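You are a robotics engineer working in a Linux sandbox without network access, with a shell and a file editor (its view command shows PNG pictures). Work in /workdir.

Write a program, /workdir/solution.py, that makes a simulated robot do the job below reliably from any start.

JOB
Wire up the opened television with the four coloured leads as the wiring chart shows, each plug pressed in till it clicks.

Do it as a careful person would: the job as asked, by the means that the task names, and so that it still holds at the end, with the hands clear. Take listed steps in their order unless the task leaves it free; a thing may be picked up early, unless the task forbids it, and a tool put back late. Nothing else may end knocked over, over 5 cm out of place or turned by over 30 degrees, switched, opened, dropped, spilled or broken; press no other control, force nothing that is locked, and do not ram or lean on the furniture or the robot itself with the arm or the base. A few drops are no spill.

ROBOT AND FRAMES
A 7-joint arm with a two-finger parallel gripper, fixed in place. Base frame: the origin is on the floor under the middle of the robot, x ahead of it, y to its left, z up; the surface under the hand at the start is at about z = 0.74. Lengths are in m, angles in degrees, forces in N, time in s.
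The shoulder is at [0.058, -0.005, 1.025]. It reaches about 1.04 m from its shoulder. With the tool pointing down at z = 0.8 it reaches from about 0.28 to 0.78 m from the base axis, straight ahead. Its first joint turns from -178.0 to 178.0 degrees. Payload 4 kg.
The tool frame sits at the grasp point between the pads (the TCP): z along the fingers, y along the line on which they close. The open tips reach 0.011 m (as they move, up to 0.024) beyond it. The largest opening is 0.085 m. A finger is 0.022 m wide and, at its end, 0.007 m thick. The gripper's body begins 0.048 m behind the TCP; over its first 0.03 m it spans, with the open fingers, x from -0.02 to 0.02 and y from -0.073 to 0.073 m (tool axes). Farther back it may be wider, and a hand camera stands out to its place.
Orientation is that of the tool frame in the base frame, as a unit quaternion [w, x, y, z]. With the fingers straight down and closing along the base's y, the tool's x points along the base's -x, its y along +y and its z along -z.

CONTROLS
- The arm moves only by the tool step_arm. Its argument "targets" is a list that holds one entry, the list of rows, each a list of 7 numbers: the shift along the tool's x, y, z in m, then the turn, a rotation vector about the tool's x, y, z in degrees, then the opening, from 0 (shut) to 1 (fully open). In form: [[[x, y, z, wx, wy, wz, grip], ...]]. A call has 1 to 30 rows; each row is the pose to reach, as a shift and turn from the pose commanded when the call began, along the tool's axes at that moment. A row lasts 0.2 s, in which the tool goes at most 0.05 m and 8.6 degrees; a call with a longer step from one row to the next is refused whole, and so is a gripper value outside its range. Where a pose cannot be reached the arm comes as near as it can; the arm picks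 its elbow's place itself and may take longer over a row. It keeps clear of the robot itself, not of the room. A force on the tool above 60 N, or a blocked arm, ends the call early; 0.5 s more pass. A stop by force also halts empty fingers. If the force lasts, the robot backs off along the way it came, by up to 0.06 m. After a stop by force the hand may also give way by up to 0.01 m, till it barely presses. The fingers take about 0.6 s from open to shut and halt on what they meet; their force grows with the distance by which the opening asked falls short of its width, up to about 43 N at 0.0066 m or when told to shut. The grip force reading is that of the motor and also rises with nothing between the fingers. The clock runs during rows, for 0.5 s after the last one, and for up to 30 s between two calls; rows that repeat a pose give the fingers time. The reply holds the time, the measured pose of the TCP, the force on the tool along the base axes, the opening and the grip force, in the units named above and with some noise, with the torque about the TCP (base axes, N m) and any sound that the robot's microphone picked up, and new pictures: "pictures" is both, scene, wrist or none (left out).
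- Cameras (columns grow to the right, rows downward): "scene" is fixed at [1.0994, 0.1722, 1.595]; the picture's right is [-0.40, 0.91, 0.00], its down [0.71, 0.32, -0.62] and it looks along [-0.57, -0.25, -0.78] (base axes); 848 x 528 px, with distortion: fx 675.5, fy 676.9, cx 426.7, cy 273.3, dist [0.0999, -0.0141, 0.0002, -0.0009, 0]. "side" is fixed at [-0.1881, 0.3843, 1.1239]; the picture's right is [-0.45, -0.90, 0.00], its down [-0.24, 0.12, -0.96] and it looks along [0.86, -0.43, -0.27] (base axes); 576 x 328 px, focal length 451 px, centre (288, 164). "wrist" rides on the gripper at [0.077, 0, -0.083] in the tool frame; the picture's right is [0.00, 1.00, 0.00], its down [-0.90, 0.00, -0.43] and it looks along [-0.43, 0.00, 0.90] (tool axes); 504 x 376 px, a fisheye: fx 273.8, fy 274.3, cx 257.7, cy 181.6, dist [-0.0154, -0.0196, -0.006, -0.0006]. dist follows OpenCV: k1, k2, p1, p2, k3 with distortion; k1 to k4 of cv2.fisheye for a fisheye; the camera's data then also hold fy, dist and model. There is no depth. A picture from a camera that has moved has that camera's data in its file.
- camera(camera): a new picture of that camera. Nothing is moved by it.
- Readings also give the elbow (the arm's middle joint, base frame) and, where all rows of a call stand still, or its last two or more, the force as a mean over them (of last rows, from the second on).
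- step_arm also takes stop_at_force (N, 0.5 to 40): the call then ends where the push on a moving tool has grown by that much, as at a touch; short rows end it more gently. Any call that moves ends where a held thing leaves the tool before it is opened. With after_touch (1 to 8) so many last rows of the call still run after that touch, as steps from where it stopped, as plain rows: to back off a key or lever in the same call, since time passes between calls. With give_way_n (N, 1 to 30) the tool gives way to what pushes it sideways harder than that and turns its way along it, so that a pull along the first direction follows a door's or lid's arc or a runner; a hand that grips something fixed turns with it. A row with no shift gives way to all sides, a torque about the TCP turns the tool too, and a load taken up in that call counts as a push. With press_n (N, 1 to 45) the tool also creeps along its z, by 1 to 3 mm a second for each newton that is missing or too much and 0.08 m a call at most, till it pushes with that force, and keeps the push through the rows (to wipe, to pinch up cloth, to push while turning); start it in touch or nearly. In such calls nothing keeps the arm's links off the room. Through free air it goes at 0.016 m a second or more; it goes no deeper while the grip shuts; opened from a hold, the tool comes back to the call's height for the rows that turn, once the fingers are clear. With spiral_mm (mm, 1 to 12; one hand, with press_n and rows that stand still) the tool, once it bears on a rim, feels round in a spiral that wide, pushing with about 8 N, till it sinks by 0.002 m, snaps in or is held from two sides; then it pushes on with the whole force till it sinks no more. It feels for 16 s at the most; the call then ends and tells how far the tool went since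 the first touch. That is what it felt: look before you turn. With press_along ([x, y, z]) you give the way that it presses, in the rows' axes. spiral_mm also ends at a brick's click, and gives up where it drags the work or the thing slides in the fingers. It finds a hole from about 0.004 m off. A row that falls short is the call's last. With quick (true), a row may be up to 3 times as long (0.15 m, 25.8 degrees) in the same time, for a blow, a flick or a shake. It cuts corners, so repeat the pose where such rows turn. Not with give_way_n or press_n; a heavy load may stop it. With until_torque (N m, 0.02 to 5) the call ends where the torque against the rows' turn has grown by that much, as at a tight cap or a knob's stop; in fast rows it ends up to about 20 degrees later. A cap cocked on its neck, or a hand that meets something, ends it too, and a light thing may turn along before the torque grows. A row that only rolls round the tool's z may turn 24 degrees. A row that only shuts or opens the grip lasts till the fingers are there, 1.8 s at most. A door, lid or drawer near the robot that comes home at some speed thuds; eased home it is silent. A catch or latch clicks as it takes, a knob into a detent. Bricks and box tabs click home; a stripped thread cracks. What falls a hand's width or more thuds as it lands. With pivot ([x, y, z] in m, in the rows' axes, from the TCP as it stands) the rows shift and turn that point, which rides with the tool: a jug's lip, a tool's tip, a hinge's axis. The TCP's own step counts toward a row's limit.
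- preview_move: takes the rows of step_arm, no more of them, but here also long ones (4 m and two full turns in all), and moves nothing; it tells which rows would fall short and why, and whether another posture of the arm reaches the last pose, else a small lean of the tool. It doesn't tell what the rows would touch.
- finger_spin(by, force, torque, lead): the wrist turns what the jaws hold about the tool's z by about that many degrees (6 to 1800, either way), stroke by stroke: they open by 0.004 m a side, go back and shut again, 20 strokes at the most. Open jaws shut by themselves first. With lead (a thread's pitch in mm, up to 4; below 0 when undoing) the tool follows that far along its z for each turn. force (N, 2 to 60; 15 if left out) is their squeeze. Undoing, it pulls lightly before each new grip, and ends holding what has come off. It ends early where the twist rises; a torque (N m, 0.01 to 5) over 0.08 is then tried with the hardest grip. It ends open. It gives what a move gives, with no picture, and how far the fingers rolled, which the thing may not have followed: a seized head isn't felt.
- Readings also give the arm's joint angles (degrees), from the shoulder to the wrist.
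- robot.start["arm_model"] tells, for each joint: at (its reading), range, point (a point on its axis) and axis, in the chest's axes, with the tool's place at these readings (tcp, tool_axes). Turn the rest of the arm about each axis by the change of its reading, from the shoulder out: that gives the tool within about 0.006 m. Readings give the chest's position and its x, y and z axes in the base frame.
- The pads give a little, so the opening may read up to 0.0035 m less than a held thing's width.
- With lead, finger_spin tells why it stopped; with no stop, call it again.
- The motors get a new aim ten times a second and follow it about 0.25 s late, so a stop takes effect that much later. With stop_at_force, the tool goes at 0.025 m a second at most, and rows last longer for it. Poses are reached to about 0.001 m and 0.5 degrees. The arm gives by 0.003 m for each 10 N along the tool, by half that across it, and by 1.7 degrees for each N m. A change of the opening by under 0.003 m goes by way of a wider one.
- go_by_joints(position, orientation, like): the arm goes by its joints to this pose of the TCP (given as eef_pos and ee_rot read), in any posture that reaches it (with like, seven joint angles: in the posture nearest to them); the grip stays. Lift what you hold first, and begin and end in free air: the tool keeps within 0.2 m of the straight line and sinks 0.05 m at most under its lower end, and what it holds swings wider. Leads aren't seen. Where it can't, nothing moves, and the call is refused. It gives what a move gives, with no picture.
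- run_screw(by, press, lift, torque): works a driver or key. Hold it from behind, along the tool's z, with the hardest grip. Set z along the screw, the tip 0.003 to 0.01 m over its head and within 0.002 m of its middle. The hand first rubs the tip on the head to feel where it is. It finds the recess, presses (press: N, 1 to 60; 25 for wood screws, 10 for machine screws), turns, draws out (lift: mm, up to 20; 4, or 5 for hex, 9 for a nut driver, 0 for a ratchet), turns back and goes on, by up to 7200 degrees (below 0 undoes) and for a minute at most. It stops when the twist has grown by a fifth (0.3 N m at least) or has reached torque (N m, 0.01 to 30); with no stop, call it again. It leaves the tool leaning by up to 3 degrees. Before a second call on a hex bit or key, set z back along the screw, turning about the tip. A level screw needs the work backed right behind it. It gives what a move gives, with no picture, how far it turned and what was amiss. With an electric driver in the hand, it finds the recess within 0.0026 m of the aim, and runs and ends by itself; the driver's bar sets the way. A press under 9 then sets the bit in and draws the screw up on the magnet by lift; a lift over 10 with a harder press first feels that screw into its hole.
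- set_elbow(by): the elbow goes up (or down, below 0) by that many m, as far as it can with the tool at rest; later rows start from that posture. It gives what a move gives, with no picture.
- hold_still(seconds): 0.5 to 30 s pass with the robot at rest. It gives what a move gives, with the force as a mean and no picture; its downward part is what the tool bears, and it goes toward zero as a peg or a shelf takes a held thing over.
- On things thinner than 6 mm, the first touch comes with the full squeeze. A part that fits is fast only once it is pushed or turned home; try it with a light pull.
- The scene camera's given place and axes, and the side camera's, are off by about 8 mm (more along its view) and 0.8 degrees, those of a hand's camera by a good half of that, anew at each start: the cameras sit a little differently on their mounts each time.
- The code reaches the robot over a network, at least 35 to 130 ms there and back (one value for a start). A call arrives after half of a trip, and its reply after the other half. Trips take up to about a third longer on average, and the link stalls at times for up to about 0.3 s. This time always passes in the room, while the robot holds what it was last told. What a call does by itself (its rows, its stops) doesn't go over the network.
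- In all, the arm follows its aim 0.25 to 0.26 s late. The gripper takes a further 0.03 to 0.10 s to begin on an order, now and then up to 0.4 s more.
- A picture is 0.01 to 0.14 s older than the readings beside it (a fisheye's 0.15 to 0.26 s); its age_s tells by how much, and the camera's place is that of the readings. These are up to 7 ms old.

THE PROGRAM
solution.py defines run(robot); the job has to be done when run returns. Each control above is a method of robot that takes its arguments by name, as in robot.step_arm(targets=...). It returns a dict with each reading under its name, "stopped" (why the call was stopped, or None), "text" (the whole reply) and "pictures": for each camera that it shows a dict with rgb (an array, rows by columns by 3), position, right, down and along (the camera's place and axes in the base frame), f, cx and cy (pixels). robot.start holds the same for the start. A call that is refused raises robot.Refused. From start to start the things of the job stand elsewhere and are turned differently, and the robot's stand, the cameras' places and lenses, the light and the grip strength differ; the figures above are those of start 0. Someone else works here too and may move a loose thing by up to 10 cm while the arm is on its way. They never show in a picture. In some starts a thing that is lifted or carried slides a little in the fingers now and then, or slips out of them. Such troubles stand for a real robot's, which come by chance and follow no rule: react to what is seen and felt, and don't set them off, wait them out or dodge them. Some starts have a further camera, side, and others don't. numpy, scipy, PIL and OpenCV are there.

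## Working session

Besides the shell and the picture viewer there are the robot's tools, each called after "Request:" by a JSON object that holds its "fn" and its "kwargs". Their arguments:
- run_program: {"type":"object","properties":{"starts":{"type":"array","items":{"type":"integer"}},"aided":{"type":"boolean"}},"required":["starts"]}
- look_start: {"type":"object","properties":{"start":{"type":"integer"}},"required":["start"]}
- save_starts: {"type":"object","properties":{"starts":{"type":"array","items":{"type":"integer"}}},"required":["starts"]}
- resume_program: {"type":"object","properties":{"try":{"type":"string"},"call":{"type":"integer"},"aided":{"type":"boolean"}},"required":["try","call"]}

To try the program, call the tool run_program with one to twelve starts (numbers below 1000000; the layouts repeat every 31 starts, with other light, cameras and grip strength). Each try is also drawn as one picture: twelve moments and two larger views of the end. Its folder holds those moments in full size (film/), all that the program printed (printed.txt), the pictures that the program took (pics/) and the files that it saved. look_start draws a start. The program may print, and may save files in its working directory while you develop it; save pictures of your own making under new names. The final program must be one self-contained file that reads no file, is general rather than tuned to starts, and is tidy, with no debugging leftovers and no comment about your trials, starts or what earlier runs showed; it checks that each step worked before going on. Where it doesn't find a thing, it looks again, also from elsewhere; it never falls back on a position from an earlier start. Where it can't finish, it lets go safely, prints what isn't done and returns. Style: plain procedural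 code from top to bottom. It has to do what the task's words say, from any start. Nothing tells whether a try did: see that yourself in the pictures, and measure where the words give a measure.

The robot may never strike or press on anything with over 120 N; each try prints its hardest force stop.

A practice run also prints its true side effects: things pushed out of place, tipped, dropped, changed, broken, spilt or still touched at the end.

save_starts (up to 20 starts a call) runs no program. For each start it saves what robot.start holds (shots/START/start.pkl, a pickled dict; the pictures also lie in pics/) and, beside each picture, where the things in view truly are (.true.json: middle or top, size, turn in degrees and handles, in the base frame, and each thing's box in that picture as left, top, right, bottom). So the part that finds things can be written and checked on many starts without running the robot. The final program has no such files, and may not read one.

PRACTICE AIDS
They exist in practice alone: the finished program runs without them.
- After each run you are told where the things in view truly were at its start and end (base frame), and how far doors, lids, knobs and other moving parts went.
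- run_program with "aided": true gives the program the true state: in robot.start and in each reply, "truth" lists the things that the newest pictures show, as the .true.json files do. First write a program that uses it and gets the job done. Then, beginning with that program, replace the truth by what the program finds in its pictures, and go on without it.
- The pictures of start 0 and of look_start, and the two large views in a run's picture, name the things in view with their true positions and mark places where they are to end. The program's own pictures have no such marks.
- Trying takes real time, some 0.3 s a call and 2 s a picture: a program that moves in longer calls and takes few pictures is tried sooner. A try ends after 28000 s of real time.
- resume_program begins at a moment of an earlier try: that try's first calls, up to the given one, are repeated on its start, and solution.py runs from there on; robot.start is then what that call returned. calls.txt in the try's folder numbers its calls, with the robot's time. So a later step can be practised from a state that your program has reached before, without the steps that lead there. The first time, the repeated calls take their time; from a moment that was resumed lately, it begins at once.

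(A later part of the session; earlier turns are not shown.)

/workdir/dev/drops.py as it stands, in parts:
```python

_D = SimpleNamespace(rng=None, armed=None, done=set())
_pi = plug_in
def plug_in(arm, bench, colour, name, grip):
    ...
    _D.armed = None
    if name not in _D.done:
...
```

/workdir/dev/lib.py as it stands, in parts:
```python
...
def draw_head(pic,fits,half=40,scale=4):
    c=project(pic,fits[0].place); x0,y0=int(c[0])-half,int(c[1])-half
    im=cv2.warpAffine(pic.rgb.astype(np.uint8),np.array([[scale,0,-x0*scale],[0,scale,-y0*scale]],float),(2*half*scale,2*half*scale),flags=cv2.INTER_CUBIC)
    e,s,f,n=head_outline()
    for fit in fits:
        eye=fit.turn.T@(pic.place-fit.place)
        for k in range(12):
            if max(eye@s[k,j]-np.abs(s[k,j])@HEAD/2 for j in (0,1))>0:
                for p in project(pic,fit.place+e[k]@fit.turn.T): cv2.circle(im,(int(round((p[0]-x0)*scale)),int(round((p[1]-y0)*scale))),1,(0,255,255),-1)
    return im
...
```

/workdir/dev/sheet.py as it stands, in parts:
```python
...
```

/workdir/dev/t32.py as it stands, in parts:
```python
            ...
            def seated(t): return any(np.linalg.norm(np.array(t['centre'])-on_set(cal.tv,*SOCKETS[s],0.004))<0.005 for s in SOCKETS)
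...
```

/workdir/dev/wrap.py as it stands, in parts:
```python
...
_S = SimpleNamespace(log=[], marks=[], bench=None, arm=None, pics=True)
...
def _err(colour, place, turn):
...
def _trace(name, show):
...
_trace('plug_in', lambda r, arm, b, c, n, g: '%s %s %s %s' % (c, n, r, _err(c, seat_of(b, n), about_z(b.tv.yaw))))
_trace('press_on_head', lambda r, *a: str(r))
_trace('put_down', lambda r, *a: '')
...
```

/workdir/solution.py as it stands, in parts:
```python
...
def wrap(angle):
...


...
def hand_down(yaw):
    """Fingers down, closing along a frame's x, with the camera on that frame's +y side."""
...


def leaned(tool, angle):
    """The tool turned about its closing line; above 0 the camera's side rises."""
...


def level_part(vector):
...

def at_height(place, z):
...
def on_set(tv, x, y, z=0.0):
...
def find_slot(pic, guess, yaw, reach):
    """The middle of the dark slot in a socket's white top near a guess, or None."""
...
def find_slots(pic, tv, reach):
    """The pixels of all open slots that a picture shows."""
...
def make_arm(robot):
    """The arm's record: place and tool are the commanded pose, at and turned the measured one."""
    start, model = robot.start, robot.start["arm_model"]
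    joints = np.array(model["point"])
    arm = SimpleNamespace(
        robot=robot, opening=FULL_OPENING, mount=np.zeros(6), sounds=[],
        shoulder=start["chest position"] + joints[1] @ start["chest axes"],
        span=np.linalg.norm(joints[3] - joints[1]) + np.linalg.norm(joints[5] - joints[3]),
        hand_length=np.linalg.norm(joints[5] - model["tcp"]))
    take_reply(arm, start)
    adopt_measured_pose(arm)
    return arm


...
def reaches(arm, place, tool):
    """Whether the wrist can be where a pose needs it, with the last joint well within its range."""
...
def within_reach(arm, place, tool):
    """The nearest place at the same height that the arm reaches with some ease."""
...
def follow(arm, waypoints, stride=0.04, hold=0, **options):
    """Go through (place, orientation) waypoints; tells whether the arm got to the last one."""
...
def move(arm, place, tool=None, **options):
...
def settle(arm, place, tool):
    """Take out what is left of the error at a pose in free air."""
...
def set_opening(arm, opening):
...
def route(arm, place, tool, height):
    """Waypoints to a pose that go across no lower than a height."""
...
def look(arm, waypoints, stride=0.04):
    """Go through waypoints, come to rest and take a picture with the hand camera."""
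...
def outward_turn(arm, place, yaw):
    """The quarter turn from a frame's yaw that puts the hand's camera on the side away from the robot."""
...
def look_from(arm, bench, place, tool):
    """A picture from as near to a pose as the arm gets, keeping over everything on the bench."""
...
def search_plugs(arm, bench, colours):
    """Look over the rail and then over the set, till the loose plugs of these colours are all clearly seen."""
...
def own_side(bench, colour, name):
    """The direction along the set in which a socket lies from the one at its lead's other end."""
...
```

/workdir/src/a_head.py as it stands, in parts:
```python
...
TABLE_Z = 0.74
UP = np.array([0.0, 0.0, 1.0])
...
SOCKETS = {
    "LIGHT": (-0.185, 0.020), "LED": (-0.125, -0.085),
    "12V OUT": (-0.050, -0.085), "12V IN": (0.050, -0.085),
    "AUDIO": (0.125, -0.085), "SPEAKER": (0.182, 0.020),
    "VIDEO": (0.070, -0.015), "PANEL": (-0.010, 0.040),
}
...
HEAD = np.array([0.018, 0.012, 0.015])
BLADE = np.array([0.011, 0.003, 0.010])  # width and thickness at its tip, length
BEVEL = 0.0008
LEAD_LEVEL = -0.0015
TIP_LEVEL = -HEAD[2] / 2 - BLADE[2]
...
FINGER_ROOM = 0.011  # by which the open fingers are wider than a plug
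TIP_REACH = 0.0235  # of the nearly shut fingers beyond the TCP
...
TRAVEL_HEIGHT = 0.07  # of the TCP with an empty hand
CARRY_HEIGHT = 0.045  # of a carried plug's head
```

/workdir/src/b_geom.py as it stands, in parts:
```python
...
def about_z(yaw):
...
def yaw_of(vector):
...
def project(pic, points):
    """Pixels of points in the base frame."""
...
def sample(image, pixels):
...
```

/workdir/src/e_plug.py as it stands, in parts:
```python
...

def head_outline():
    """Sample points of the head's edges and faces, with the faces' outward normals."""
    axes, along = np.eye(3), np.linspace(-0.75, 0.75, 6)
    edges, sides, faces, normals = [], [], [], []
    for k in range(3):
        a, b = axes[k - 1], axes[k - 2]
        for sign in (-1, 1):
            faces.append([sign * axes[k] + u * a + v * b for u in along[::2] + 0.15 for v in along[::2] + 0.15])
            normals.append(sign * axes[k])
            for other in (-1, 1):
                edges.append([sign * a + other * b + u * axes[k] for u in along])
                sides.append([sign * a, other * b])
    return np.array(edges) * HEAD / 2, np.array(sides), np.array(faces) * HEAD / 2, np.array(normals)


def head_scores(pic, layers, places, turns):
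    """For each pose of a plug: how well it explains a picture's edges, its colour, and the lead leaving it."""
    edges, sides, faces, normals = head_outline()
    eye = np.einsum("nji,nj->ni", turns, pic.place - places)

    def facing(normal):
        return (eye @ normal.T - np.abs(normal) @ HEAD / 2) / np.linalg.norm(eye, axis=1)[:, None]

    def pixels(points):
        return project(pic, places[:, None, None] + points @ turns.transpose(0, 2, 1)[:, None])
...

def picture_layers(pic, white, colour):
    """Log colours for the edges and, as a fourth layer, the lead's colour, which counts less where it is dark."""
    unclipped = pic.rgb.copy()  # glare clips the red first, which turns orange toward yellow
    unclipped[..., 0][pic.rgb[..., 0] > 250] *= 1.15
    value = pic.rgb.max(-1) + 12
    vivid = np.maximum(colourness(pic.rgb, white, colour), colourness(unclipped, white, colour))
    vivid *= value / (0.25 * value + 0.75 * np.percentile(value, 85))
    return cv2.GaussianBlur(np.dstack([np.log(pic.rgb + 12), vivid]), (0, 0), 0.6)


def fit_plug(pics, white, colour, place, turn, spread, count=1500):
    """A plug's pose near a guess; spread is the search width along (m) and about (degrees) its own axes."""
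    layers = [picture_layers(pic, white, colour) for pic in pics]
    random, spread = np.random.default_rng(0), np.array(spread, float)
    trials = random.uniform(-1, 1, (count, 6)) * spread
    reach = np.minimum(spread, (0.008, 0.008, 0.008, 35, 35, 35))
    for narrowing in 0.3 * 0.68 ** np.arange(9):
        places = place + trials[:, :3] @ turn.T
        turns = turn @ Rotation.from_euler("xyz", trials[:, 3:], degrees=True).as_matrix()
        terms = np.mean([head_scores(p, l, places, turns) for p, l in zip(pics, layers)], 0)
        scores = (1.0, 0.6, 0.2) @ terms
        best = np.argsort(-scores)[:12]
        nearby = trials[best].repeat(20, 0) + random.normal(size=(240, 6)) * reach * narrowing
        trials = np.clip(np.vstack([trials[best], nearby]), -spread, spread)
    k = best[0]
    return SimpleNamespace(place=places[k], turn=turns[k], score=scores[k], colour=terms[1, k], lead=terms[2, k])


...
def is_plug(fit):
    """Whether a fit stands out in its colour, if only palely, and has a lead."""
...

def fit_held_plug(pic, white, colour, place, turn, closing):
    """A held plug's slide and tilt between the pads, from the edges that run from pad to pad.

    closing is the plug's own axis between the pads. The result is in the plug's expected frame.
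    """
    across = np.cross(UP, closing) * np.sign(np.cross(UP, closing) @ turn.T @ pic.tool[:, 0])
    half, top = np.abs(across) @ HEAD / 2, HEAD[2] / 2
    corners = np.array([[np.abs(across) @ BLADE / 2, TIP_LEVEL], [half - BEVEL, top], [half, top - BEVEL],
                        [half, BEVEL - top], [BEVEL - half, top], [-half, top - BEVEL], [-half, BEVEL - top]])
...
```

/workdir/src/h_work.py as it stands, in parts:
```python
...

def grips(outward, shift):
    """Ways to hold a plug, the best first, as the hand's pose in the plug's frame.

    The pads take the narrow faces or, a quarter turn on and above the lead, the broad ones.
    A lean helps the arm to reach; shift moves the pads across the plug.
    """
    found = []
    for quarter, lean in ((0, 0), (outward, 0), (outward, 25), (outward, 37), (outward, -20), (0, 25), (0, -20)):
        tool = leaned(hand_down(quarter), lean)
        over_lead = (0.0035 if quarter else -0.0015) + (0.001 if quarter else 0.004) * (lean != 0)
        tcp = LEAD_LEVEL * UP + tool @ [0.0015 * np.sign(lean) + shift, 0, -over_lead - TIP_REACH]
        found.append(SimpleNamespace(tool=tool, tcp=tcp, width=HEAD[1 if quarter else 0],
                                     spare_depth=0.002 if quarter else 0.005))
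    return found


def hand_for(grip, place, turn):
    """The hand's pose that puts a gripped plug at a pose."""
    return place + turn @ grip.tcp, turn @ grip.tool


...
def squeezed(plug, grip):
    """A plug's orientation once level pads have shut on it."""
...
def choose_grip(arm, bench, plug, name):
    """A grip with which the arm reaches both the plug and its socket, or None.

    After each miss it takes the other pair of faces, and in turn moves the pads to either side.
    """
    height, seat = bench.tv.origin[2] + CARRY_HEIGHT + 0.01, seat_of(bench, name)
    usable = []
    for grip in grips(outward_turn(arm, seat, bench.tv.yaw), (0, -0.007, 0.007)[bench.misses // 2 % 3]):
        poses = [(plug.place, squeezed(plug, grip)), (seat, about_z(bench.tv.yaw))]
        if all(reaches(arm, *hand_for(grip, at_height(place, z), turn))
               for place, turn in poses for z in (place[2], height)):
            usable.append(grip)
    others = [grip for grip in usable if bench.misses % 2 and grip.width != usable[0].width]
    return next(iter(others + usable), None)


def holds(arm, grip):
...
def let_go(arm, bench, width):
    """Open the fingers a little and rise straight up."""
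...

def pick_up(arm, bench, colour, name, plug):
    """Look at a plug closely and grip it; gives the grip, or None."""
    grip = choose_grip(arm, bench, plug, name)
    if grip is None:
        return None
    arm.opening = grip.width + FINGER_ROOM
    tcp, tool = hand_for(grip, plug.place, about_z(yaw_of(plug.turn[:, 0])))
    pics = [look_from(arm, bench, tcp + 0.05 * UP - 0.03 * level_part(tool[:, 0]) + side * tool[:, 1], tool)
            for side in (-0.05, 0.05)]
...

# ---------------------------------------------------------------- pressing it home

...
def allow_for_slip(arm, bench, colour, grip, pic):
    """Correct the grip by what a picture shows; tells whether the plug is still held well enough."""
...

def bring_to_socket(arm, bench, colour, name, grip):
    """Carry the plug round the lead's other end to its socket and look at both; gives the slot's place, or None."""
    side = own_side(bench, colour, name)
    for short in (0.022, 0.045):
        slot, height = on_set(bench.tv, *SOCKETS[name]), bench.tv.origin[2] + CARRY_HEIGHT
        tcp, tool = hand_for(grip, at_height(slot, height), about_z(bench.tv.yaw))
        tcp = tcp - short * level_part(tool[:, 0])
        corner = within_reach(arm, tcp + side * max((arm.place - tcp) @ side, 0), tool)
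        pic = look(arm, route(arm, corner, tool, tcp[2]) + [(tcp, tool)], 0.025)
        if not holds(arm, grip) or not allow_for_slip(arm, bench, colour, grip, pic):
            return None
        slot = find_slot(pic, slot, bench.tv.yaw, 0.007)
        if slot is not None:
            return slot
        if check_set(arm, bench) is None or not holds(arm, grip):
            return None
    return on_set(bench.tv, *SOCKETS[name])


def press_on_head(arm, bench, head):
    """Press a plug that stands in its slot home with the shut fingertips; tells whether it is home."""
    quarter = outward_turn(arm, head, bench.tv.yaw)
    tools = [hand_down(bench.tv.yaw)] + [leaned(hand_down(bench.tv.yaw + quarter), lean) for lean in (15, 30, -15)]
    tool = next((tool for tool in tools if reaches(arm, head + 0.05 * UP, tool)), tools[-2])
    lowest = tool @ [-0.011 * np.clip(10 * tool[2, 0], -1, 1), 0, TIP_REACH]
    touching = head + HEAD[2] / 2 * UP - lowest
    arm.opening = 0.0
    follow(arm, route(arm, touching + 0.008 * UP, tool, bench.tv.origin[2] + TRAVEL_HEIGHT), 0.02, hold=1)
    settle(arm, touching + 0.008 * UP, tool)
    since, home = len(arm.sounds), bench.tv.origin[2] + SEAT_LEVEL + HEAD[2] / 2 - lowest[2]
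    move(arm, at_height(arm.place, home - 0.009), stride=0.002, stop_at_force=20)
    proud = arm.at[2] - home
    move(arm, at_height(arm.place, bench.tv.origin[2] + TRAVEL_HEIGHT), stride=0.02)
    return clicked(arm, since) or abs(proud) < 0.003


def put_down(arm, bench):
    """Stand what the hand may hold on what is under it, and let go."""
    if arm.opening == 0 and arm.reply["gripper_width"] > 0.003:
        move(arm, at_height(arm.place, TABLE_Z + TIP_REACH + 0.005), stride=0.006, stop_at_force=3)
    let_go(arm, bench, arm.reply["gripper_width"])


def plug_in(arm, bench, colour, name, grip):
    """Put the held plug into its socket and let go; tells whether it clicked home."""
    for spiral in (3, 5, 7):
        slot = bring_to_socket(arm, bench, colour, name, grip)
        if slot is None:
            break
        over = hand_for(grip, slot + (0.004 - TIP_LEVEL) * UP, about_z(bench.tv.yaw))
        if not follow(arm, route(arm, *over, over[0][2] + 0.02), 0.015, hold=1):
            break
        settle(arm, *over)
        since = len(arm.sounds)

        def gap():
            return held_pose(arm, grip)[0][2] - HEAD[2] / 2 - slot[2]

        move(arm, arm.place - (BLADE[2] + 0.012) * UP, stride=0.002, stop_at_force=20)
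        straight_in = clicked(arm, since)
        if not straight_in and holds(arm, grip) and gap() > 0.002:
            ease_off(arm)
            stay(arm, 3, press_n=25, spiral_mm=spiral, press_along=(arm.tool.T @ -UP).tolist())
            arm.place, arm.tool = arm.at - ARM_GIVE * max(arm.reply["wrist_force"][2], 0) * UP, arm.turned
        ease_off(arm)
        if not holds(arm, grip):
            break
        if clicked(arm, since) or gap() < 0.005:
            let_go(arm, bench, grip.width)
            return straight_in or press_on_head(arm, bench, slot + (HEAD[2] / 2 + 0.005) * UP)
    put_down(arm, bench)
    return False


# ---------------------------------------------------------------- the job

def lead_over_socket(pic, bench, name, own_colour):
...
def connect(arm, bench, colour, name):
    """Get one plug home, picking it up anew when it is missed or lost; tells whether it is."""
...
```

```bash
cd /workdir && cat > dev/t35.py <<'EOF'
exec(open('/workdir/dev/lib.py').read())
data=pickle.load(open('/tmp/closeups.pkl','rb'))
def blade_scores(pic,layers,place,turns):
    # points on the blade's outline
    along=np.linspace(-0.8,0.8,5)
    hx,hy=0.006,0.002
    z0,z1=-0.0095,TIP_LEVEL
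    # long edges
    pts=[]
    for sx in(-1,1):
        for sy in(-1,1): pts.append([[sx*hx,sy*hy,z] for z in np.linspace(z0,z1+0.001,5)])
    for sy in(-1,1): pts.append([[u*hx,sy*hy,z1] for u in along])
    pts=np.array(pts)
    line=project(pic,place+pts@turns.transpose(0,2,1)[:,None])
    run_of=line[:,:,-1]-line[:,:,0]; length=np.linalg.norm(run_of,axis=-1)+1e-9
    across=(run_of[...,::-1]*(1,-1)/length[...,None])[:,:,None]
    jump=(sample(layers,line-1.5*across)-sample(layers,line+1.5*across)).mean(2)
    contrast=(np.sqrt(np.linalg.norm(jump[...,:3],axis=-1))*length).sum(1)/length.sum(1)
    body=np.array([[[x,0,z] for x in(-0.004,0,0.004)] for z in(-0.013,-0.015,-0.017)])
    v=sample(layers,project(pic,place+body@turns.transpose(0,2,1)[:,None]))
    sat=(v[...,:3]-np.log(WHITE/WHITE.mean())); sat=(sat.max(-1)-sat.min(-1)).mean((1,2))
    return contrast,sat,v[...,:3].min(-1).mean((1,2))
res=[]
for x in data:
    pics=x['pics']; f=x['fit']; WHITE=x['white']
    for p in pics: p.rgb=p.rgb.astype(np.float32)
    layers=[picture_layers(p,x['white'],x['colour']) for p in pics]
    base=about_z(yaw_of(f.turn[:,0]))
    ang=np.array([(r,p) for r in range(-180,180,5) for p in range(-25,26,5)])
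    turns=base@Rotation.from_euler('yx',ang,degrees=True).as_matrix()
    T=np.mean([blade_scores(p,l,f.place,turns) for p,l in zip(pics[:2],layers)],0)
    H=np.mean([head_scores(p,l,np.tile(f.place,(len(turns),1)),turns) for p,l in zip(pics[:2],layers)],0)
    s=T[0]-0.5*T[1]+H[0]
    over=np.abs(ang[:,0])>45
    k=np.argmax(np.where(over,s,-9)); j=np.argmax(np.where(~over,H[0],-9))
    res.append((x['truth']['tilt'],ang[k],T[0,k],T[1,k],H[0,k],H[0,j],x['run'],x['call'],x['colour']))
for r in sorted(res,key=lambda r:-(r[2]-0.5*r[3]+r[4]-r[5])):
    print('%.2f tilt %3d ang %s con %.2f sat %.2f head %.2f up %.2f %s %d %s'%((r[2]-0.5*r[3]+r[4]-r[5],)+r))
EOF
python dev/t35.py | awk '{print}' | cut -c1-110 | sed -n '1,8p;36,75p'
```

```text
0.89 tilt 153 ang [-155    0] con 0.93 sat 0.07 head 0.65 up 0.66 015_start5 744 yellow
0.86 tilt 151 ang [-155  -10] con 0.92 sat 0.10 head 0.70 up 0.70 015_start21 642 yellow
0.79 tilt 144 ang [-150   20] con 0.85 sat 0.11 head 0.54 up 0.55 015_start21 707 yellow
0.70 tilt 162 ang [-165    0] con 0.73 sat 0.06 head 0.55 up 0.55 015_start5 628 yellow
0.69 tilt 165 ang [-165    0] con 0.72 sat 0.06 head 0.55 up 0.55 015_start5 152 yellow
0.69 tilt 160 ang [-160    0] con 0.72 sat 0.06 head 0.55 up 0.55 015_start5 413 yellow
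0.69 tilt 168 ang [-170    0] con 0.72 sat 0.06 head 0.52 up 0.52 015_start5 695 yellow
0.67 tilt 170 ang [-170    0] con 0.70 sat 0.06 head 0.53 up 0.53 015_start5 186 yellow
0.51 tilt 148 ang [-145   -5] con 0.64 sat 0.10 head 0.46 up 0.53 015_start21 211 yellow
0.50 tilt 159 ang [-165    0] con 0.66 sat 0.32 head 0.62 up 0.62 015_start5 787 yellow
0.50 tilt 156 ang [-165   25] con 0.64 sat 0.09 head 0.43 up 0.53 015_start5 123 yellow
0.50 tilt 158 ang [-85 -10] con 0.59 sat 0.18 head 0.57 up 0.57 015_start5 307 yellow
0.49 tilt 161 ang [-165    0] con 0.67 sat 0.31 head 0.52 up 0.54 015_start21 301 yellow
0.48 tilt 162 ang [-165    5] con 0.65 sat 0.17 head 0.51 up 0.59 015_start5 265 yellow
0.47 tilt  65 ang [ 85 -15] con 0.75 sat 0.18 head 0.48 up 0.67 015_start21 112 yellow
0.46 tilt 160 ang [-165    5] con 0.59 sat 0.15 head 0.56 up 0.61 015_start5 816 yellow
0.46 tilt   3 ang [100 -15] con 0.66 sat 0.34 head 0.56 up 0.59 013_start16 134 yellow
0.46 tilt   3 ang [-80 -10] con 0.68 sat 0.41 head 0.59 up 0.61 013_start16 119 yellow
0.46 tilt 162 ang [-165    0] con 0.61 sat 0.25 head 0.52 up 0.54 015_start21 241 yellow
0.45 tilt 151 ang [-140   10] con 0.58 sat 0.12 head 0.39 up 0.47 015_start21 605 yellow
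0.44 tilt 163 ang [-165    0] con 0.65 sat 0.29 head 0.49 up 0.55 015_start21 184 yellow
0.43 tilt   3 ang [-90   0] con 0.57 sat 0.21 head 0.47 up 0.51 013_start30 115 red
0.40 tilt 152 ang [-90 -15] con 0.54 sat 0.16 head 0.56 up 0.61 015_start21 474 yellow
0.39 tilt   1 ang [-95   0] con 0.46 sat 0.05 head 0.49 up 0.52 013_start30 220 yellow
0.39 tilt 152 ang [-50  15] con 0.61 sat 0.15 head 0.39 up 0.53 015_start21 520 yellow
0.39 tilt   2 ang [-90   0] con 0.53 sat 0.26 head 0.48 up 0.49 014_start26 112 red
0.37 tilt   6 ang [-90  -5] con 0.45 sat 0.09 head 0.54 up 0.57 013_start30 48 blue
0.37 tilt   5 ang [-90  -5] con 0.43 sat 0.07 head 0.57 up 0.60 014_start8 48 blue
0.36 tilt  17 ang [175  25] con 0.56 sat 0.33 head 0.49 up 0.53 013_start3 33 blue
0.35 tilt   0 ang [-100    0] con 0.44 sat 0.10 head 0.50 up 0.54 012_start30 371 orange
0.35 tilt 143 ang [-80  25] con 0.57 sat 0.13 head 0.40 up 0.55 015_start21 561 yellow
0.35 tilt  21 ang [105 -10] con 0.61 sat 0.37 head 0.57 up 0.65 013_start3 138 red
0.34 tilt   7 ang [50 15] con 0.66 sat 0.40 head 0.37 up 0.49 013_start16 29 blue
0.33 tilt   1 ang [-85   0] con 0.41 sat 0.16 head 0.51 up 0.51 013_start30 188 yellow
0.32 tilt   0 ang [120  25] con 0.49 sat 0.07 head 0.35 up 0.48 012_start30 334 yellow
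0.31 tilt   5 ang [95  5] con 0.40 sat 0.15 head 0.47 up 0.48 014_start16 129 red
0.31 tilt   0 ang [175  25] con 0.62 sat 0.46 head 0.47 up 0.54 012_start30 282 red
0.30 tilt   1 ang [-100   -5] con 0.39 sat 0.11 head 0.46 up 0.50 012_start30 400 orange
0.30 tilt  21 ang [135  25] con 0.48 sat 0.09 head 0.44 up 0.57 014_start26 50 blue
0.30 tilt  21 ang [ 90 -10] con 0.55 sat 0.33 head 0.55 up 0.64 013_start3 113 red
0.28 tilt   2 ang [-95 -10] con 0.36 sat 0.08 head 0.53 up 0.57 014_start16 192 yellow
0.28 tilt   4 ang [-100    5] con 0.46 sat 0.23 head 0.48 up 0.55 013_start30 264 orange
0.27 tilt   6 ang [50  5] con 0.60 sat 0.29 head 0.49 up 0.67 013_start15 63 blue
0.27 tilt   6 ang [130  15] con 0.56 sat 0.11 head 0.40 up 0.63 014_start2 63 blue
0.27 tilt   4 ang [-80  -5] con 0.41 sat 0.27 head 0.57 up 0.58 013_start16 167 yellow
0.27 tilt 126 ang [-55  25] con 0.46 sat 0.16 head 0.43 up 0.54 015_start21 688 yellow
0.27 tilt  16 ang [-90 -20] con 0.47 sat 0.26 head 0.50 up 0.57 014_start8 79 red
0.26 tilt   7 ang [-95   0] con 0.52 sat 0.35 head 0.45 up 0.53 013_start2 53 blue
```

```bash
cd /workdir && grep -h "bring_to_socket" runs/01[0-4]*/printed.txt | wc -l; grep "bring_to_socket \[0. 0. 0.\]" runs/01[0-4]*/printed.txt | cut -c1-120; python - <<'EOF'
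import glob
for f in sorted(glob.glob('/workdir/runs/01[0-4]*/printed.txt')):
    n=0
    for l in open(f):
        if 'fit_held_plug' in l: n+=1
        if 'bring_to_socket' in l:
            if n>1: print(f[14:28],n,l.strip()[:90])
            n=0
EOF
```

```text
248
012_start30/pr 2 #138 t307 bring_to_socket [ 0.1 -2.2  0. ]
```

```bash
cd /workdir && cat > dev/t36.py <<'EOF'
src=open('/workdir/dev/lib.py').read(); exec(src)
code=open('/workdir/src/e_plug.py').read()
code=code[code.index('def head_outline'):code.index('def picture_layers')].replace('head_outline()','box_outline(size)').replace('def head_scores(pic, layers, places, turns)','def box_scores(pic, layers, places, turns, size)').replace('HEAD','size')
exec(code)
data=pickle.load(open('/tmp/closeups.pkl','rb'))
out=[]
for x in data:
    pics=x['pics']; f=x['fit']; white=x['white']
    for p in pics: p.rgb=p.rgb.astype(np.float32)
    layers=[picture_layers(p,white,x['colour']) for p in pics]
    pale=[]
    for l in layers:
        t=l[...,:3]-np.log(white); pale.append(np.dstack([l[...,:3],np.exp(3*(t.min(-1)-t.max(-1)))]).astype(np.float32))
    base=about_z(yaw_of(f.turn[:,0]))
    ang=np.array([(r,p) for r in range(-180,180,5) for p in range(-25,26,5)])
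    turns=base@Rotation.from_euler('yx',ang,degrees=True).as_matrix()
    places=np.tile(f.place,(len(turns),1))
    B=np.array([box_scores(p,l,places+turns@[0,0,-0.0135],turns,np.array([0.012,0.004,0.008])) for p,l in zip(pics,pale)])
    H=np.array([box_scores(p,l,places,turns,HEAD) for p,l in zip(pics,layers)])
    out.append((x['truth']['tilt'],B,H,x['run'],x['call']))
pickle.dump((ang,out),open('/tmp/rolls.pkl','wb'))
EOF
python dev/t36.py; cat > dev/t37.py <<'EOF'
import pickle,numpy as np
ang,out=pickle.load(open('/tmp/rolls.pkl','rb'))
over=np.abs(ang[:,0])>45
for n in (2,3):
  for wp in (0,0.5,1,2):
    for wh in (0,1):
        r=[]
        for tilt,B,H,run,call in out:
            b=B[:n].mean(0); h=H[:n].mean(0)
            s=b[0]+wp*b[1]+wh*(h[0]-h[0].max()); k=np.argmax(np.where(over,s,-9))
            r.append((tilt,s[k],abs(abs(ang[k,0])-tilt)))
        r=np.array(r); up=np.sort(r[r[:,0]<45,1]); ov=r[r[:,0]>45]
        print(n,wp,wh,'upright top',up[-4:].round(2),'over low',np.sort(ov[:,1])[:5].round(2),'above',(ov[:,1]>up[-1]).sum(),'wrong angle',(ov[:,2]>35).sum(),'side',ov[ov[:,0]<100,1].round(2))
EOF
python dev/t37.py
```

```text
2 0 0 upright top [0.48 0.49 0.5  0.51] over low [0.41 0.42 0.43 0.47 0.47] above 35 wrong angle 6 side [0.58 0.6 ]
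2 0 1 upright top [0.37 0.37 0.38 0.39] over low [0.33 0.34 0.35 0.36 0.36] above 44 wrong angle 5 side [0.47 0.47]
2 0.5 0 upright top [0.52 0.53 0.53 0.53] over low [0.44 0.46 0.48 0.49 0.56] above 46 wrong angle 2 side [0.69 0.75]
2 0.5 1 upright top [0.39 0.39 0.39 0.43] over low [0.31 0.35 0.37 0.4  0.45] above 46 wrong angle 4 side [0.6  0.62]
2 1 0 upright top [0.59 0.61 0.62 0.63] over low [0.51 0.54 0.55 0.56 0.68] above 46 wrong angle 2 side [0.79 0.92]
2 1 1 upright top [0.44 0.45 0.49 0.51] over low [0.37 0.42 0.43 0.45 0.57] above 46 wrong angle 3 side [0.72 0.8 ]
2 2 0 upright top [0.81 0.85 0.85 0.87] over low [0.65 0.68 0.73 0.76 0.88] above 46 wrong angle 0 side [1.04 1.28]
2 2 1 upright top [0.67 0.67 0.7  0.72] over low [0.44 0.56 0.59 0.64 0.82] above 46 wrong angle 3 side [0.97 1.16]
3 0 0 upright top [0.45 0.45 0.45 0.48] over low [0.4  0.4  0.42 0.42 0.44] above 35 wrong angle 6 side [0.51 0.55]
3 0 1 upright top [0.34 0.34 0.35 0.36] over low [0.3  0.32 0.34 0.36 0.36] above 47 wrong angle 2 side [0.45 0.44]
3 0.5 0 upright top [0.5  0.51 0.51 0.52] over low [0.44 0.46 0.48 0.49 0.51] above 45 wrong angle 3 side [0.6  0.65]
3 0.5 1 upright top [0.39 0.4  0.43 0.47] over low [0.34 0.35 0.36 0.37 0.46] above 44 wrong angle 3 side [0.54 0.57]
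3 1 0 upright top [0.61 0.62 0.62 0.64] over low [0.5  0.5  0.57 0.57 0.6 ] above 45 wrong angle 3 side [0.7  0.78]
3 1 1 upright top [0.47 0.49 0.55 0.59] over low [0.39 0.39 0.42 0.46 0.56] above 45 wrong angle 3 side [0.62 0.7 ]
3 2 0 upright top [0.84 0.85 0.88 0.9 ] over low [0.61 0.67 0.75 0.76 0.82] above 43 wrong angle 3 side [0.9  1.07]
3 2 1 upright top [0.67 0.7  0.78 0.85] over low [0.48 0.53 0.58 0.66 0.78] above 44 wrong angle 3 side [0.83 0.98]
```

```bash
cd /workdir && cp -r src src_bak_1 && python - <<'EOF'
import re
p='src/e_plug.py'; s=open(p).read()
old=s[s.index('def head_outline'):s.index('def picture_layers')]
new=old.replace('def head_outline():','def box_outline(size):').replace('head_outline()','box_outline(size)').replace('def head_scores(pic, layers, places, turns):','def box_scores(pic, layers, places, turns, size):').replace('HEAD','size')
new=new.replace('''"""Sample points of the head's edges and faces, with the faces' outward normals."""''','''"""Sample points of a box's edges and faces, with the faces' outward normals."""''')
new=new.replace('''"""For each pose of a plug: how well it explains a picture's edges, its colour, and the lead leaving it."""''','''"""For each pose of a box: how well it explains a picture's edges, its colour, and a lead leaving it."""''')
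s=s.replace(old,new)
s=s.replace('[head_scores(p, l, places, turns) for','[box_scores(p, l, places, turns, HEAD) for')
s=s.replace('''def fit_held_plug(''','''def overturned_by(pics, white, colour, plug):
    """The angle by which a plug is rolled about its lead if its bare blade shows beside or over its head, else 0."""
    angles = np.array([(roll, pitch) for roll in range(-180, 180, 5) for pitch in range(-25, 26, 5)])
    turns = about_z(yaw_of(plug.turn[:, 0])) @ Rotation.from_euler("yx", angles, degrees=True).as_matrix()
    heads = np.tile(plug.place, (len(turns), 1))
    head = blade = 0
    for pic in pics:
        layers = picture_layers(pic, white, colour)
        head += box_scores(pic, layers, heads, turns, HEAD)[0] / len(pics)
        layers[..., 3] = np.exp(-3 * np.ptp(layers[..., :3] - np.log(white), axis=-1))
        contrast, pale, _ = box_scores(pic, layers, heads + turns @ BLADE_END[0], turns, BLADE_END[1])
        blade += (contrast + 0.5 * pale) / len(pics)
    scores = np.where(np.abs(angles[:, 0]) > 45, blade + head - head.max(), 0)
    return int(angles[scores.argmax(), 0]) if scores.max() > 0.48 else 0


def fit_held_plug(''')
open(p,'w').write(s)

p='src/a_head.py'; s=open(p).read()
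s=s.replace('''BEVEL = 0.0008''','''BLADE_END = np.array([[0.0, 0.0, -0.0135], [0.012, 0.004, 0.008]])  # middle and size of its outer part
BEVEL = 0.0008''')
open(p,'w').write(s)

p='src/h_work.py'; s=open(p).read()
old=s[s.index('def grips('):s.index('def hand_for')]
new='''def make_grip(quarter, lean, shift=0.0):
    """A way to hold a plug, as the hand's pose in the plug's frame.

    The pads take the narrow faces or, a quarter turn on and above the lead, the broad ones.
    A lean helps the arm to reach; shift moves the pads across the plug.
    """
    tool = leaned(hand_down(quarter), lean)
    over_lead = (0.0035 if quarter else -0.0015) + (0.001 if quarter else 0.004) * (lean != 0)
    tcp = LEAD_LEVEL * UP + tool @ [0.0015 * np.sign(lean) + shift, 0, -over_lead - TIP_REACH]
    return SimpleNamespace(tool=tool, tcp=tcp, width=HEAD[1 if quarter else 0], spare_depth=0.002 if quarter else 0.005)


'''
s=s.replace(old,new)
s=s.replace('''    usable = []
    for grip in grips(outward_turn(arm, seat, bench.tv.yaw), (0, -0.007, 0.007)[bench.misses // 2 % 3]):
''','''    outward, usable = outward_turn(arm, seat, bench.tv.yaw), []
    for quarter, lean in ((0, 0), (outward, 0), (outward, 25), (outward, 37), (outward, -20), (0, 25), (0, -20)):
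        grip = make_grip(quarter, lean, (0, -0.007, 0.007)[bench.misses // 2 % 3])
''')
s=s.replace('''"""A grip with which the arm reaches both the plug and its socket, or None.''','''"""The best grip with which the arm reaches both the plug and its socket, or None.''')
old=s[s.index('def pick_up('):s.index('# ---------------------------------------------------------------- pressing it home')]
new='''def put_down(arm, bench):
    """Stand what the hand may hold on what is under it, and let go."""
    if arm.opening == 0 and arm.reply["gripper_width"] > 0.003:
        move(arm, at_height(arm.place, TABLE_Z + TIP_REACH + 0.005), stride=0.006, stop_at_force=3)
    let_go(arm, bench, arm.reply["gripper_width"])


def grasp(arm, bench, colour, plug, grip, pics):
    """Take a last look from just over a plug and shut the fingers on it; tells whether they hold it."""
    arm.opening = grip.width + FINGER_ROOM
    tcp, tool = hand_for(grip, plug.place, squeezed(plug, grip))
    last = look(arm, route(arm, tcp + 0.025 * UP, tool, bench.tv.origin[2] + TRAVEL_HEIGHT), 0.03)
    plug = fit_plug(pics + [last], bench.white, colour, plug.place, plug.turn, (0.002, 0.002, 0.003, 10, 10, 8))
    if not is_plug(plug):
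        return False

    turn = squeezed(plug, grip)
    tcp, tool = hand_for(grip, plug.place, turn)
    move(arm, tcp + 0.017 * UP, tool, hold=1)
    settle(arm, tcp + 0.017 * UP, tool)
    move(arm, arm.place - 0.017 * UP, stride=0.005, stop_at_force=5)
    if arm.at[2] - tcp[2] < grip.spare_depth:
        set_opening(arm, 0.0)
        if holds(arm, grip):
            offset, closing = turn.T @ (arm.at - tcp), grip.tool[:, 1]
            grip.tcp = grip.tcp + offset - closing * (offset @ closing)
            bench.misses = 0
            return True
    let_go(arm, bench, grip.width)
    bench.misses += 1
    return False


def roll_back(arm, bench, colour, plug, pics, roll):
    """Turn an overturned plug back about its lead, as far as the hand can lean, and stand it down again."""
    yaw = yaw_of(plug.turn[:, 0])
    plug = SimpleNamespace(place=plug.place, turn=about_z(yaw))
    back = Rotation.from_euler("y", -np.clip(roll, -72, 72), degrees=True).as_matrix()
    for quarter in outward_turn(arm, plug.place, yaw) * np.array([1, -1]):
        grip = make_grip(quarter, -20 if quarter * roll < 0 else 45, (0, -0.007, 0.007)[bench.misses % 3])
        raised = hand_for(grip, at_height(plug.place, bench.tv.origin[2] + 0.03), plug.turn @ back)
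        if reaches(arm, *hand_for(grip, plug.place, plug.turn)) and reaches(arm, *raised):
            if grasp(arm, bench, colour, plug, grip, pics):
                follow(arm, [(at_height(arm.place, raised[0][2]), arm.tool), raised], 0.02)
                put_down(arm, bench)
            return


def pick_up(arm, bench, colour, name, plug):
    """Look at a plug closely and grip it, or else set it upright; gives the grip, or None."""
    grip = choose_grip(arm, bench, plug, name)
    if grip is None:
        return None
    arm.opening = grip.width + FINGER_ROOM
    tcp, tool = hand_for(grip, plug.place, about_z(yaw_of(plug.turn[:, 0])))
    pics = [look_from(arm, bench, tcp + 0.05 * UP - 0.03 * level_part(tool[:, 0]) + side * tool[:, 1], tool)
            for side in (-0.05, 0.05)]
    plug = fit_plug(pics, bench.white, colour, plug.place, plug.turn, (0.009, 0.009, 0.009, 20, 20, 25), 5000)
    grip = choose_grip(arm, bench, plug, name)
    if grip is None or not is_plug(plug):
        return None
    roll = overturned_by(pics, bench.white, colour, plug)
    if roll:
        roll_back(arm, bench, colour, plug, pics, roll)
        return None
    return grip if grasp(arm, bench, colour, plug, grip, pics) else None


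'''
s=s.replace(old,new)
i=s.rindex('def put_down'); j=s.index('def plug_in')
s=s[:i]+s[j:]
old=s[s.index('def bring_to_socket('):s.index('def press_on_head')]
new='''def bring_to_socket(arm, bench, colour, name, grip):
    """Carry the plug round the lead's other end to its socket and look at both; gives the slot's place, or None.

    A slot that is hidden is taken to be in its place as long as others are seen in theirs.
    """
    side, slot = own_side(bench, colour, name), on_set(bench.tv, *SOCKETS[name])
    for short in (0.022, 0.045):
        tcp, tool = hand_for(grip, slot + CARRY_HEIGHT * UP, about_z(bench.tv.yaw))
        tcp = tcp - short * level_part(tool[:, 0])
        corner = within_reach(arm, tcp + side * max((arm.place - tcp) @ side, 0), tool)
        pic = look(arm, route(arm, corner, tool, tcp[2]) + [(tcp, tool)], 0.025)
        if not holds(arm, grip) or not allow_for_slip(arm, bench, colour, grip, pic):
            return None
        seen = find_slot(pic, slot, bench.tv.yaw, 0.007)
        if seen is not None:
            return seen
    return slot if find_slots(pic, bench.tv, 0.004) else None


'''
s=s.replace(old,new)
open(p,'w').write(s)

p='dev/wrap.py'; s=open(p).read()
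s=s.replace("_trace('press_on_head'","_trace('overturned_by', lambda r, pics, w, c, p: '%s %s' % (r, _err(c, p.place, p.turn)) if r else None)\n_trace('roll_back', lambda r, arm, b, c, p, pics, roll: 'misses %d' % b.misses)\n_trace('press_on_head'")
open(p,'w').write(s)
EOF
sed -i 's/e,s,f,n=head_outline()/e,s,f,n=box_outline(HEAD)/' dev/lib.py
cat > dev/resume.py <<'EOF'

def study_bench(arm):
    cal = pickle.load(open('/workdir/runs/%s/cal.pkl' % _FROM, 'rb'))
    arm.mount = cal['mount']
    wiring = {'red': ['12V OUT', '12V IN'], 'orange': ['LIGHT', 'LED'], 'yellow': ['AUDIO', 'SPEAKER'], 'blue': ['VIDEO', 'PANEL']}
    _S.bench = SimpleNamespace(tv=cal['tv'], white=cal['white'], wiring=wiring, loose={c: [] for c in wiring}, seated=set(_SEATED), misses=0)
    return _S.bench
_mk2 = make_arm
def make_arm(robot):
    robot.start = dict(_START, **{k: v for k, v in robot.start.items() if k != 'pictures'})
    return _mk2(robot)
def wire_up(arm, bench, jobs):
    print(connect(arm, bench, *_JOB))
EOF
cat > dev/mkresume.py <<'EOF'
import sys,glob,pickle,numpy as np
run,colour,name=sys.argv[1:4]; seated=sys.argv[4].split(',')
cal=pickle.load(open(f'/workdir/runs/{run}/cal.pkl','rb')); st=pickle.load(open(f'/workdir/runs/{run}/log.pkl','rb'))[0][2]
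s=''.join(open(f).read() for f in sorted(glob.glob('/workdir/src/*.py')))+open('/workdir/dev/wrap.py').read()
r=open('/workdir/dev/resume.py').read().replace("cal = pickle.load(open('/workdir/runs/%s/cal.pkl' % _FROM, 'rb'))","cal = dict(mount=np.array(%r), white=np.array(%r), tv=SimpleNamespace(origin=np.array(%r), yaw=%r))"%(cal['mount'].tolist(),cal['white'].tolist(),cal['tv'].origin.tolist(),float(cal['tv'].yaw)))
start={k:st[k] for k in ('arm_model','chest position','chest axes')}
s+=r+'_START=%r\n_SEATED=%r\n_JOB=%r\n'%(start,seated,(colour,name))
open('/workdir/solution.py','w').write(s)
EOF
python dev/mkresume.py 015_start5 yellow SPEAKER "VIDEO,PANEL,12V IN,12V OUT,AUDIO"; tail -3 solution.py | cut -c1-300; sed -n 108,114p runs/015_start5/calls.txt | cut -c1-150; awk 'length>120' src/*.py
```

```text
_START={'arm_model': {'at': [-0.76, 19.06, -39.19, 97.37, 12.87, 68.08, 138.33], 'range': [[-175.0, 175.0], [-126.0, 126.0], [-175.0, 175.0], [2.0, 145.0], [-175.0, 175.0], [-117.0, 117.0], [-175.0, 175.0]], 'point': [[0.06, 0.0, -0.1284], [0.0599, -0.0054, 0.0], [0.1285, -0.0127, 0.1989], [0.1935, 
_SEATED=['VIDEO', 'PANEL', '12V IN', '12V OUT', 'AUDIO']
_JOB=('yellow', 'SPEAKER')
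108 260.3 s step_arm
109 261.5 s step_arm
110 262.7 s step_arm
111 264.9 s step_arm
112 270.1 s step_arm
113 271.7 s step_arm
114 276.0 s step_arm
```

Request:
{"fn": "resume_program", "kwargs": {"try": "015_start5", "call": 111, "aided": true}}

```text
start 5: the program ran to its end; ended at 326 s after 25 calls; force stops 0; side effects: none; picture: runs/016_start5/film.png
truly, at the start (base frame, m): orange lead middle [0.747, 0.057, 0.747]; orange plug middle [0.774, -0.015, 0.758], turned 180.0 degrees; orange plug middle [0.721, -0.015, 0.758], turned -180.0 degrees; red lead middle [0.623, 0.057, 0.747]; red plug middle [0.649, -0.015, 0.758], turned 180.0 degrees; red plug middle [0.596, -0.015, 0.758], turned -180.0 degrees; blue lead middle [0.498, 0.057, 0.747]; blue plug middle [0.524, -0.015, 0.758], turned 180.0 degrees; blue plug middle [0.471, -0.015, 0.758], turned -180.0 degrees; yellow lead middle [0.372, 0.057, 0.747]; yellow plug middle [0.399, -0.015, 0.758], turned 180.0 degrees; yellow plug middle [0.346, -0.015, 0.758], turned -180.0 degrees
truly, at the end (base frame, m): orange lead middle [0.747, 0.057, 0.747]; orange plug middle [0.774, -0.015, 0.758], turned 180.0 degrees; orange plug middle [0.721, -0.015, 0.758], turned -180.0 degrees; red lead middle [0.581, -0.058, 0.768]; red plug middle [0.63, -0.13, 0.785], turned 177.0 degrees; red plug middle [0.53, -0.126, 0.785], turned 177.0 degrees; blue lead middle [0.555, -0.155, 0.775]; blue plug middle [0.584, -0.253, 0.785], turned 177.0 degrees; blue plug middle [0.507, -0.195, 0.785], turned 177.0 degrees; yellow lead middle [0.416, -0.154, 0.779]; yellow plug middle [0.376, -0.193, 0.774], turned 106.0 degrees; yellow plug middle [0.393, -0.224, 0.784], turned 177.0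 degrees; opened television middle [0.576, -0.213, 0.762], turned 177.0 degrees; wiring chart middle [0.59, -0.497, 0.873], turned 172.0 degrees
```

```bash
cd /workdir && grep -v '^$' runs/016_start5/printed.txt | cut -c1-170; sed -n 108,140p runs/016_start5/calls.txt | cut -c1-100
```

```text
#9 t284 search_plugs {'yellow': [((1.18), (0.61), (0.33), [0.102, -0.099, 0.006])]}
#11 t300 fit_plug yellow n2 s1.27 c0.69 l0.82 err [-0.1 -0.4 -0.7] yaw -1 tilt 3/3
#12 t304 fit_plug yellow n3 s1.25 c0.70 l0.71 err [-0.1 -0.3 -0.7] yaw -1 tilt 4/3
#17 t311 pick_up yellow SPEAKER misses 0 -> (0.018, [0.0, -0.6, 20.7]) w 0.0181
#18 t314 fit_held_plug c0.31 shift [-0.  -0.7  0.5] tilt [3. 0.] | nominal err [ 0.1  1.2 -0.3] yaw 0 tilt 0/0 | fit err [0.1 0.7 0.2] yaw 0 tilt 3/0
#18 t314 bring_to_socket [0.6 1.  0. ]
      #21 ['heard: snap', 'stopped in row 14: the force on the tool changed by as much '] F [-2.6, 0.8, 1.4]
#24 t324 plug_in yellow SPEAKER True err [0.5 0.3 0.5] yaw 0 tilt 0/0
True
Not done: yellow at SPEAKER, orange at LED, orange at LIGHT.
108 256.3 s step_arm
109 257.5 s step_arm
110 258.7 s step_arm
111 260.9 s step_arm
112 262.1 s step_arm
113 266.9 s step_arm
114 268.7 s step_arm
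115 270.5 s step_arm
116 272.4 s step_arm
117 279.0 s step_arm
118 280.7 s step_arm
119 282.5 s step_arm
120 284.3 s step_arm
121 298.7 s step_arm
122 300.5 s step_arm
123 303.7 s step_arm
124 305.6 s step_arm
125 306.6 s step_arm
126 307.6 s step_arm
127 309.2 s step_arm
128 310.6 s step_arm
129 314.4 s step_arm
130 316.4 s step_arm
131 317.4 s step_arm
132 320.9 s step_arm
133 321.8 s step_arm
134 322.9 s step_arm
135 324.1 s step_arm
136 325.7 s step_arm
```

View /workdir/runs/016_start5/film.png

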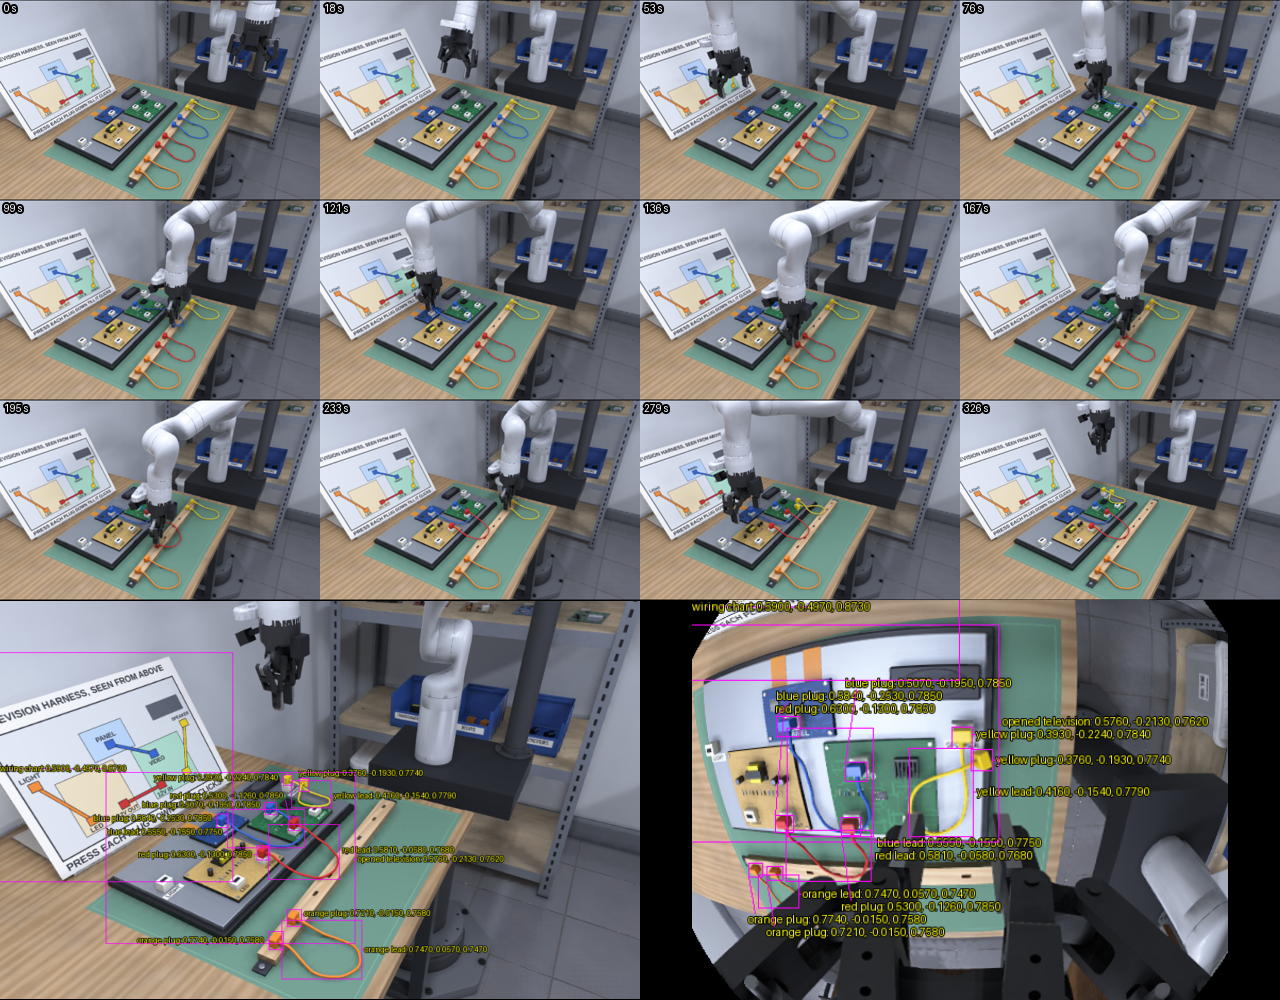

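```bash
cd /workdir && cat > dev/flip.py <<'EOF'

_F = SimpleNamespace(left=0, sign=1)
_pi2 = plug_in
def plug_in(arm, bench, colour, name, grip):
    fresh = name not in _D.done
    if _D.rng is None: _D.rng = np.random.default_rng(int(abs(bench.tv.origin[0]) * 1e6))
    if fresh:
        _D.done.add(name)
        if name in ('PANEL', '12V OUT', 'SPEAKER', 'LIGHT'):
            _D.armed = _D.rng.uniform(0.3, 1.0)
            _F.left, _F.sign = int(_D.rng.integers(1, 3)), int(_D.rng.choice([-1, 1]))
    return _pi(arm, bench, colour, name, grip)
_ob = overturned_by
def overturned_by(pics, white, colour, plug):
    r = _ob(pics, white, colour, plug)
    if _F.left:
        _F.left -= 1
        print('      INJECTED ROLL', _F.sign, 'seen', r, _err(colour, plug.place, plug.turn))
        return 90 * _F.sign
    return r
_cn = connect
def connect(arm, bench, colour, name):
    _F.left = 0
    return _cn(arm, bench, colour, name)
def wire_up(arm, bench, jobs):
    search_plugs(arm, bench, list(bench.wiring))
    for colour, name in jobs:
        if connect(arm, bench, colour, name): bench.seated.add(name)
EOF
cat src/*.py dev/wrap.py dev/drops.py dev/flip.py > solution.py
```

```text
(no output)
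```

Request:
{"fn": "run_program", "kwargs": {"starts": [5,24], "aided": true}}

```text
start 5: the program ran to its end; ended at 779 s after 304 calls; force stops 0; side effects: none; picture: runs/017_start5/film.png
truly, at the start (base frame, m): orange lead middle [0.747, 0.057, 0.747]; orange plug middle [0.774, -0.015, 0.758], turned 180.0 degrees; orange plug middle [0.721, -0.015, 0.758], turned -180.0 degrees; red lead middle [0.623, 0.057, 0.747]; red plug middle [0.649, -0.015, 0.758], turned 180.0 degrees; red plug middle [0.596, -0.015, 0.758], turned -180.0 degrees; blue lead middle [0.498, 0.057, 0.747]; blue plug middle [0.524, -0.015, 0.758], turned 180.0 degrees; blue plug middle [0.471, -0.015, 0.758], turned -180.0 degrees; yellow lead middle [0.372, 0.057, 0.747]; yellow plug middle [0.399, -0.015, 0.758], turned 180.0 degrees; yellow plug middle [0.346, -0.015, 0.758], turned -180.0 degrees
truly, at the end (base frame, m): orange lead middle [0.759, -0.131, 0.769]; orange plug middle [0.76, -0.242, 0.785], turned 178.0 degrees; orange plug middle [0.705, -0.134, 0.785], turned 177.0 degrees; red lead middle [0.582, -0.058, 0.767]; red plug middle [0.63, -0.13, 0.785], turned 178.0 degrees; red plug middle [0.53, -0.125, 0.785], turned 177.0 degrees; blue lead middle [0.555, -0.155, 0.774]; blue plug middle [0.584, -0.253, 0.785], turned 175.0 degrees; blue plug middle [0.507, -0.194, 0.785], turned 176.0 degrees; yellow lead middle [0.405, -0.112, 0.771]; yellow plug middle [0.456, -0.122, 0.785], turned 178.0 degrees; yellow plug middle [0.393, -0.224, 0.785], turned 177.0 degrees; opened television middle [0.576, -0.213, 0.762], turned 177.0 degrees; wiring chart middle [0.59, -0.497, 0.873], turned 172.0 degrees

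start 24: the program ran to its end; ended at 673 s after 267 calls; force stops 0; side effects: none; picture: runs/017_start24/film.png
truly, at the start (base frame, m): orange lead middle [0.747, 0.157, 0.747]; orange plug middle [0.774, 0.085, 0.758], turned 180.0 degrees; orange plug middle [0.722, 0.085, 0.758], turned -180.0 degrees; red lead middle [0.623, 0.157, 0.747]; red plug middle [0.649, 0.085, 0.758], turned 180.0 degrees; red plug middle [0.597, 0.085, 0.758], turned -180.0 degrees; blue lead middle [0.498, 0.157, 0.747]; blue plug middle [0.524, 0.085, 0.758], turned 180.0 degrees; blue plug middle [0.472, 0.085, 0.758], turned -180.0 degrees; yellow lead middle [0.372, 0.157, 0.747]; yellow plug middle [0.399, 0.085, 0.758], turned 180.0 degrees; yellow plug middle [0.347, 0.085, 0.758], turned -180.0 degrees; opened television middle [0.518, -0.111, 0.762], turned -178.0 degrees
truly, at the end (base frame, m): orange lead middle [0.695, -0.015, 0.767]; orange plug middle [0.704, -0.125, 0.785], turned -179.0 degrees; orange plug middle [0.64, -0.022, 0.785], turned -178.0 degrees; red lead middle [0.509, 0.043, 0.767]; red plug middle [0.565, -0.025, 0.785], turned -178.0 degrees; red plug middle [0.465, -0.028, 0.785], turned -179.0 degrees; blue lead middle [0.492, -0.055, 0.774]; blue plug middle [0.529, -0.151, 0.784], turned -179.0 degrees; blue plug middle [0.448, -0.098, 0.785], turned -178.0 degrees; yellow lead middle [0.339, -0.024, 0.77]; yellow plug middle [0.39, -0.03, 0.785], turned -178.0 degrees; yellow plug middle [0.336, -0.137, 0.784], turned -178.0 degrees; opened television middle [0.518, -0.111, 0.762], turned -178.0 degrees; wiring chart middle [0.599, -0.415, 0.873], turned 180.0 degrees
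```

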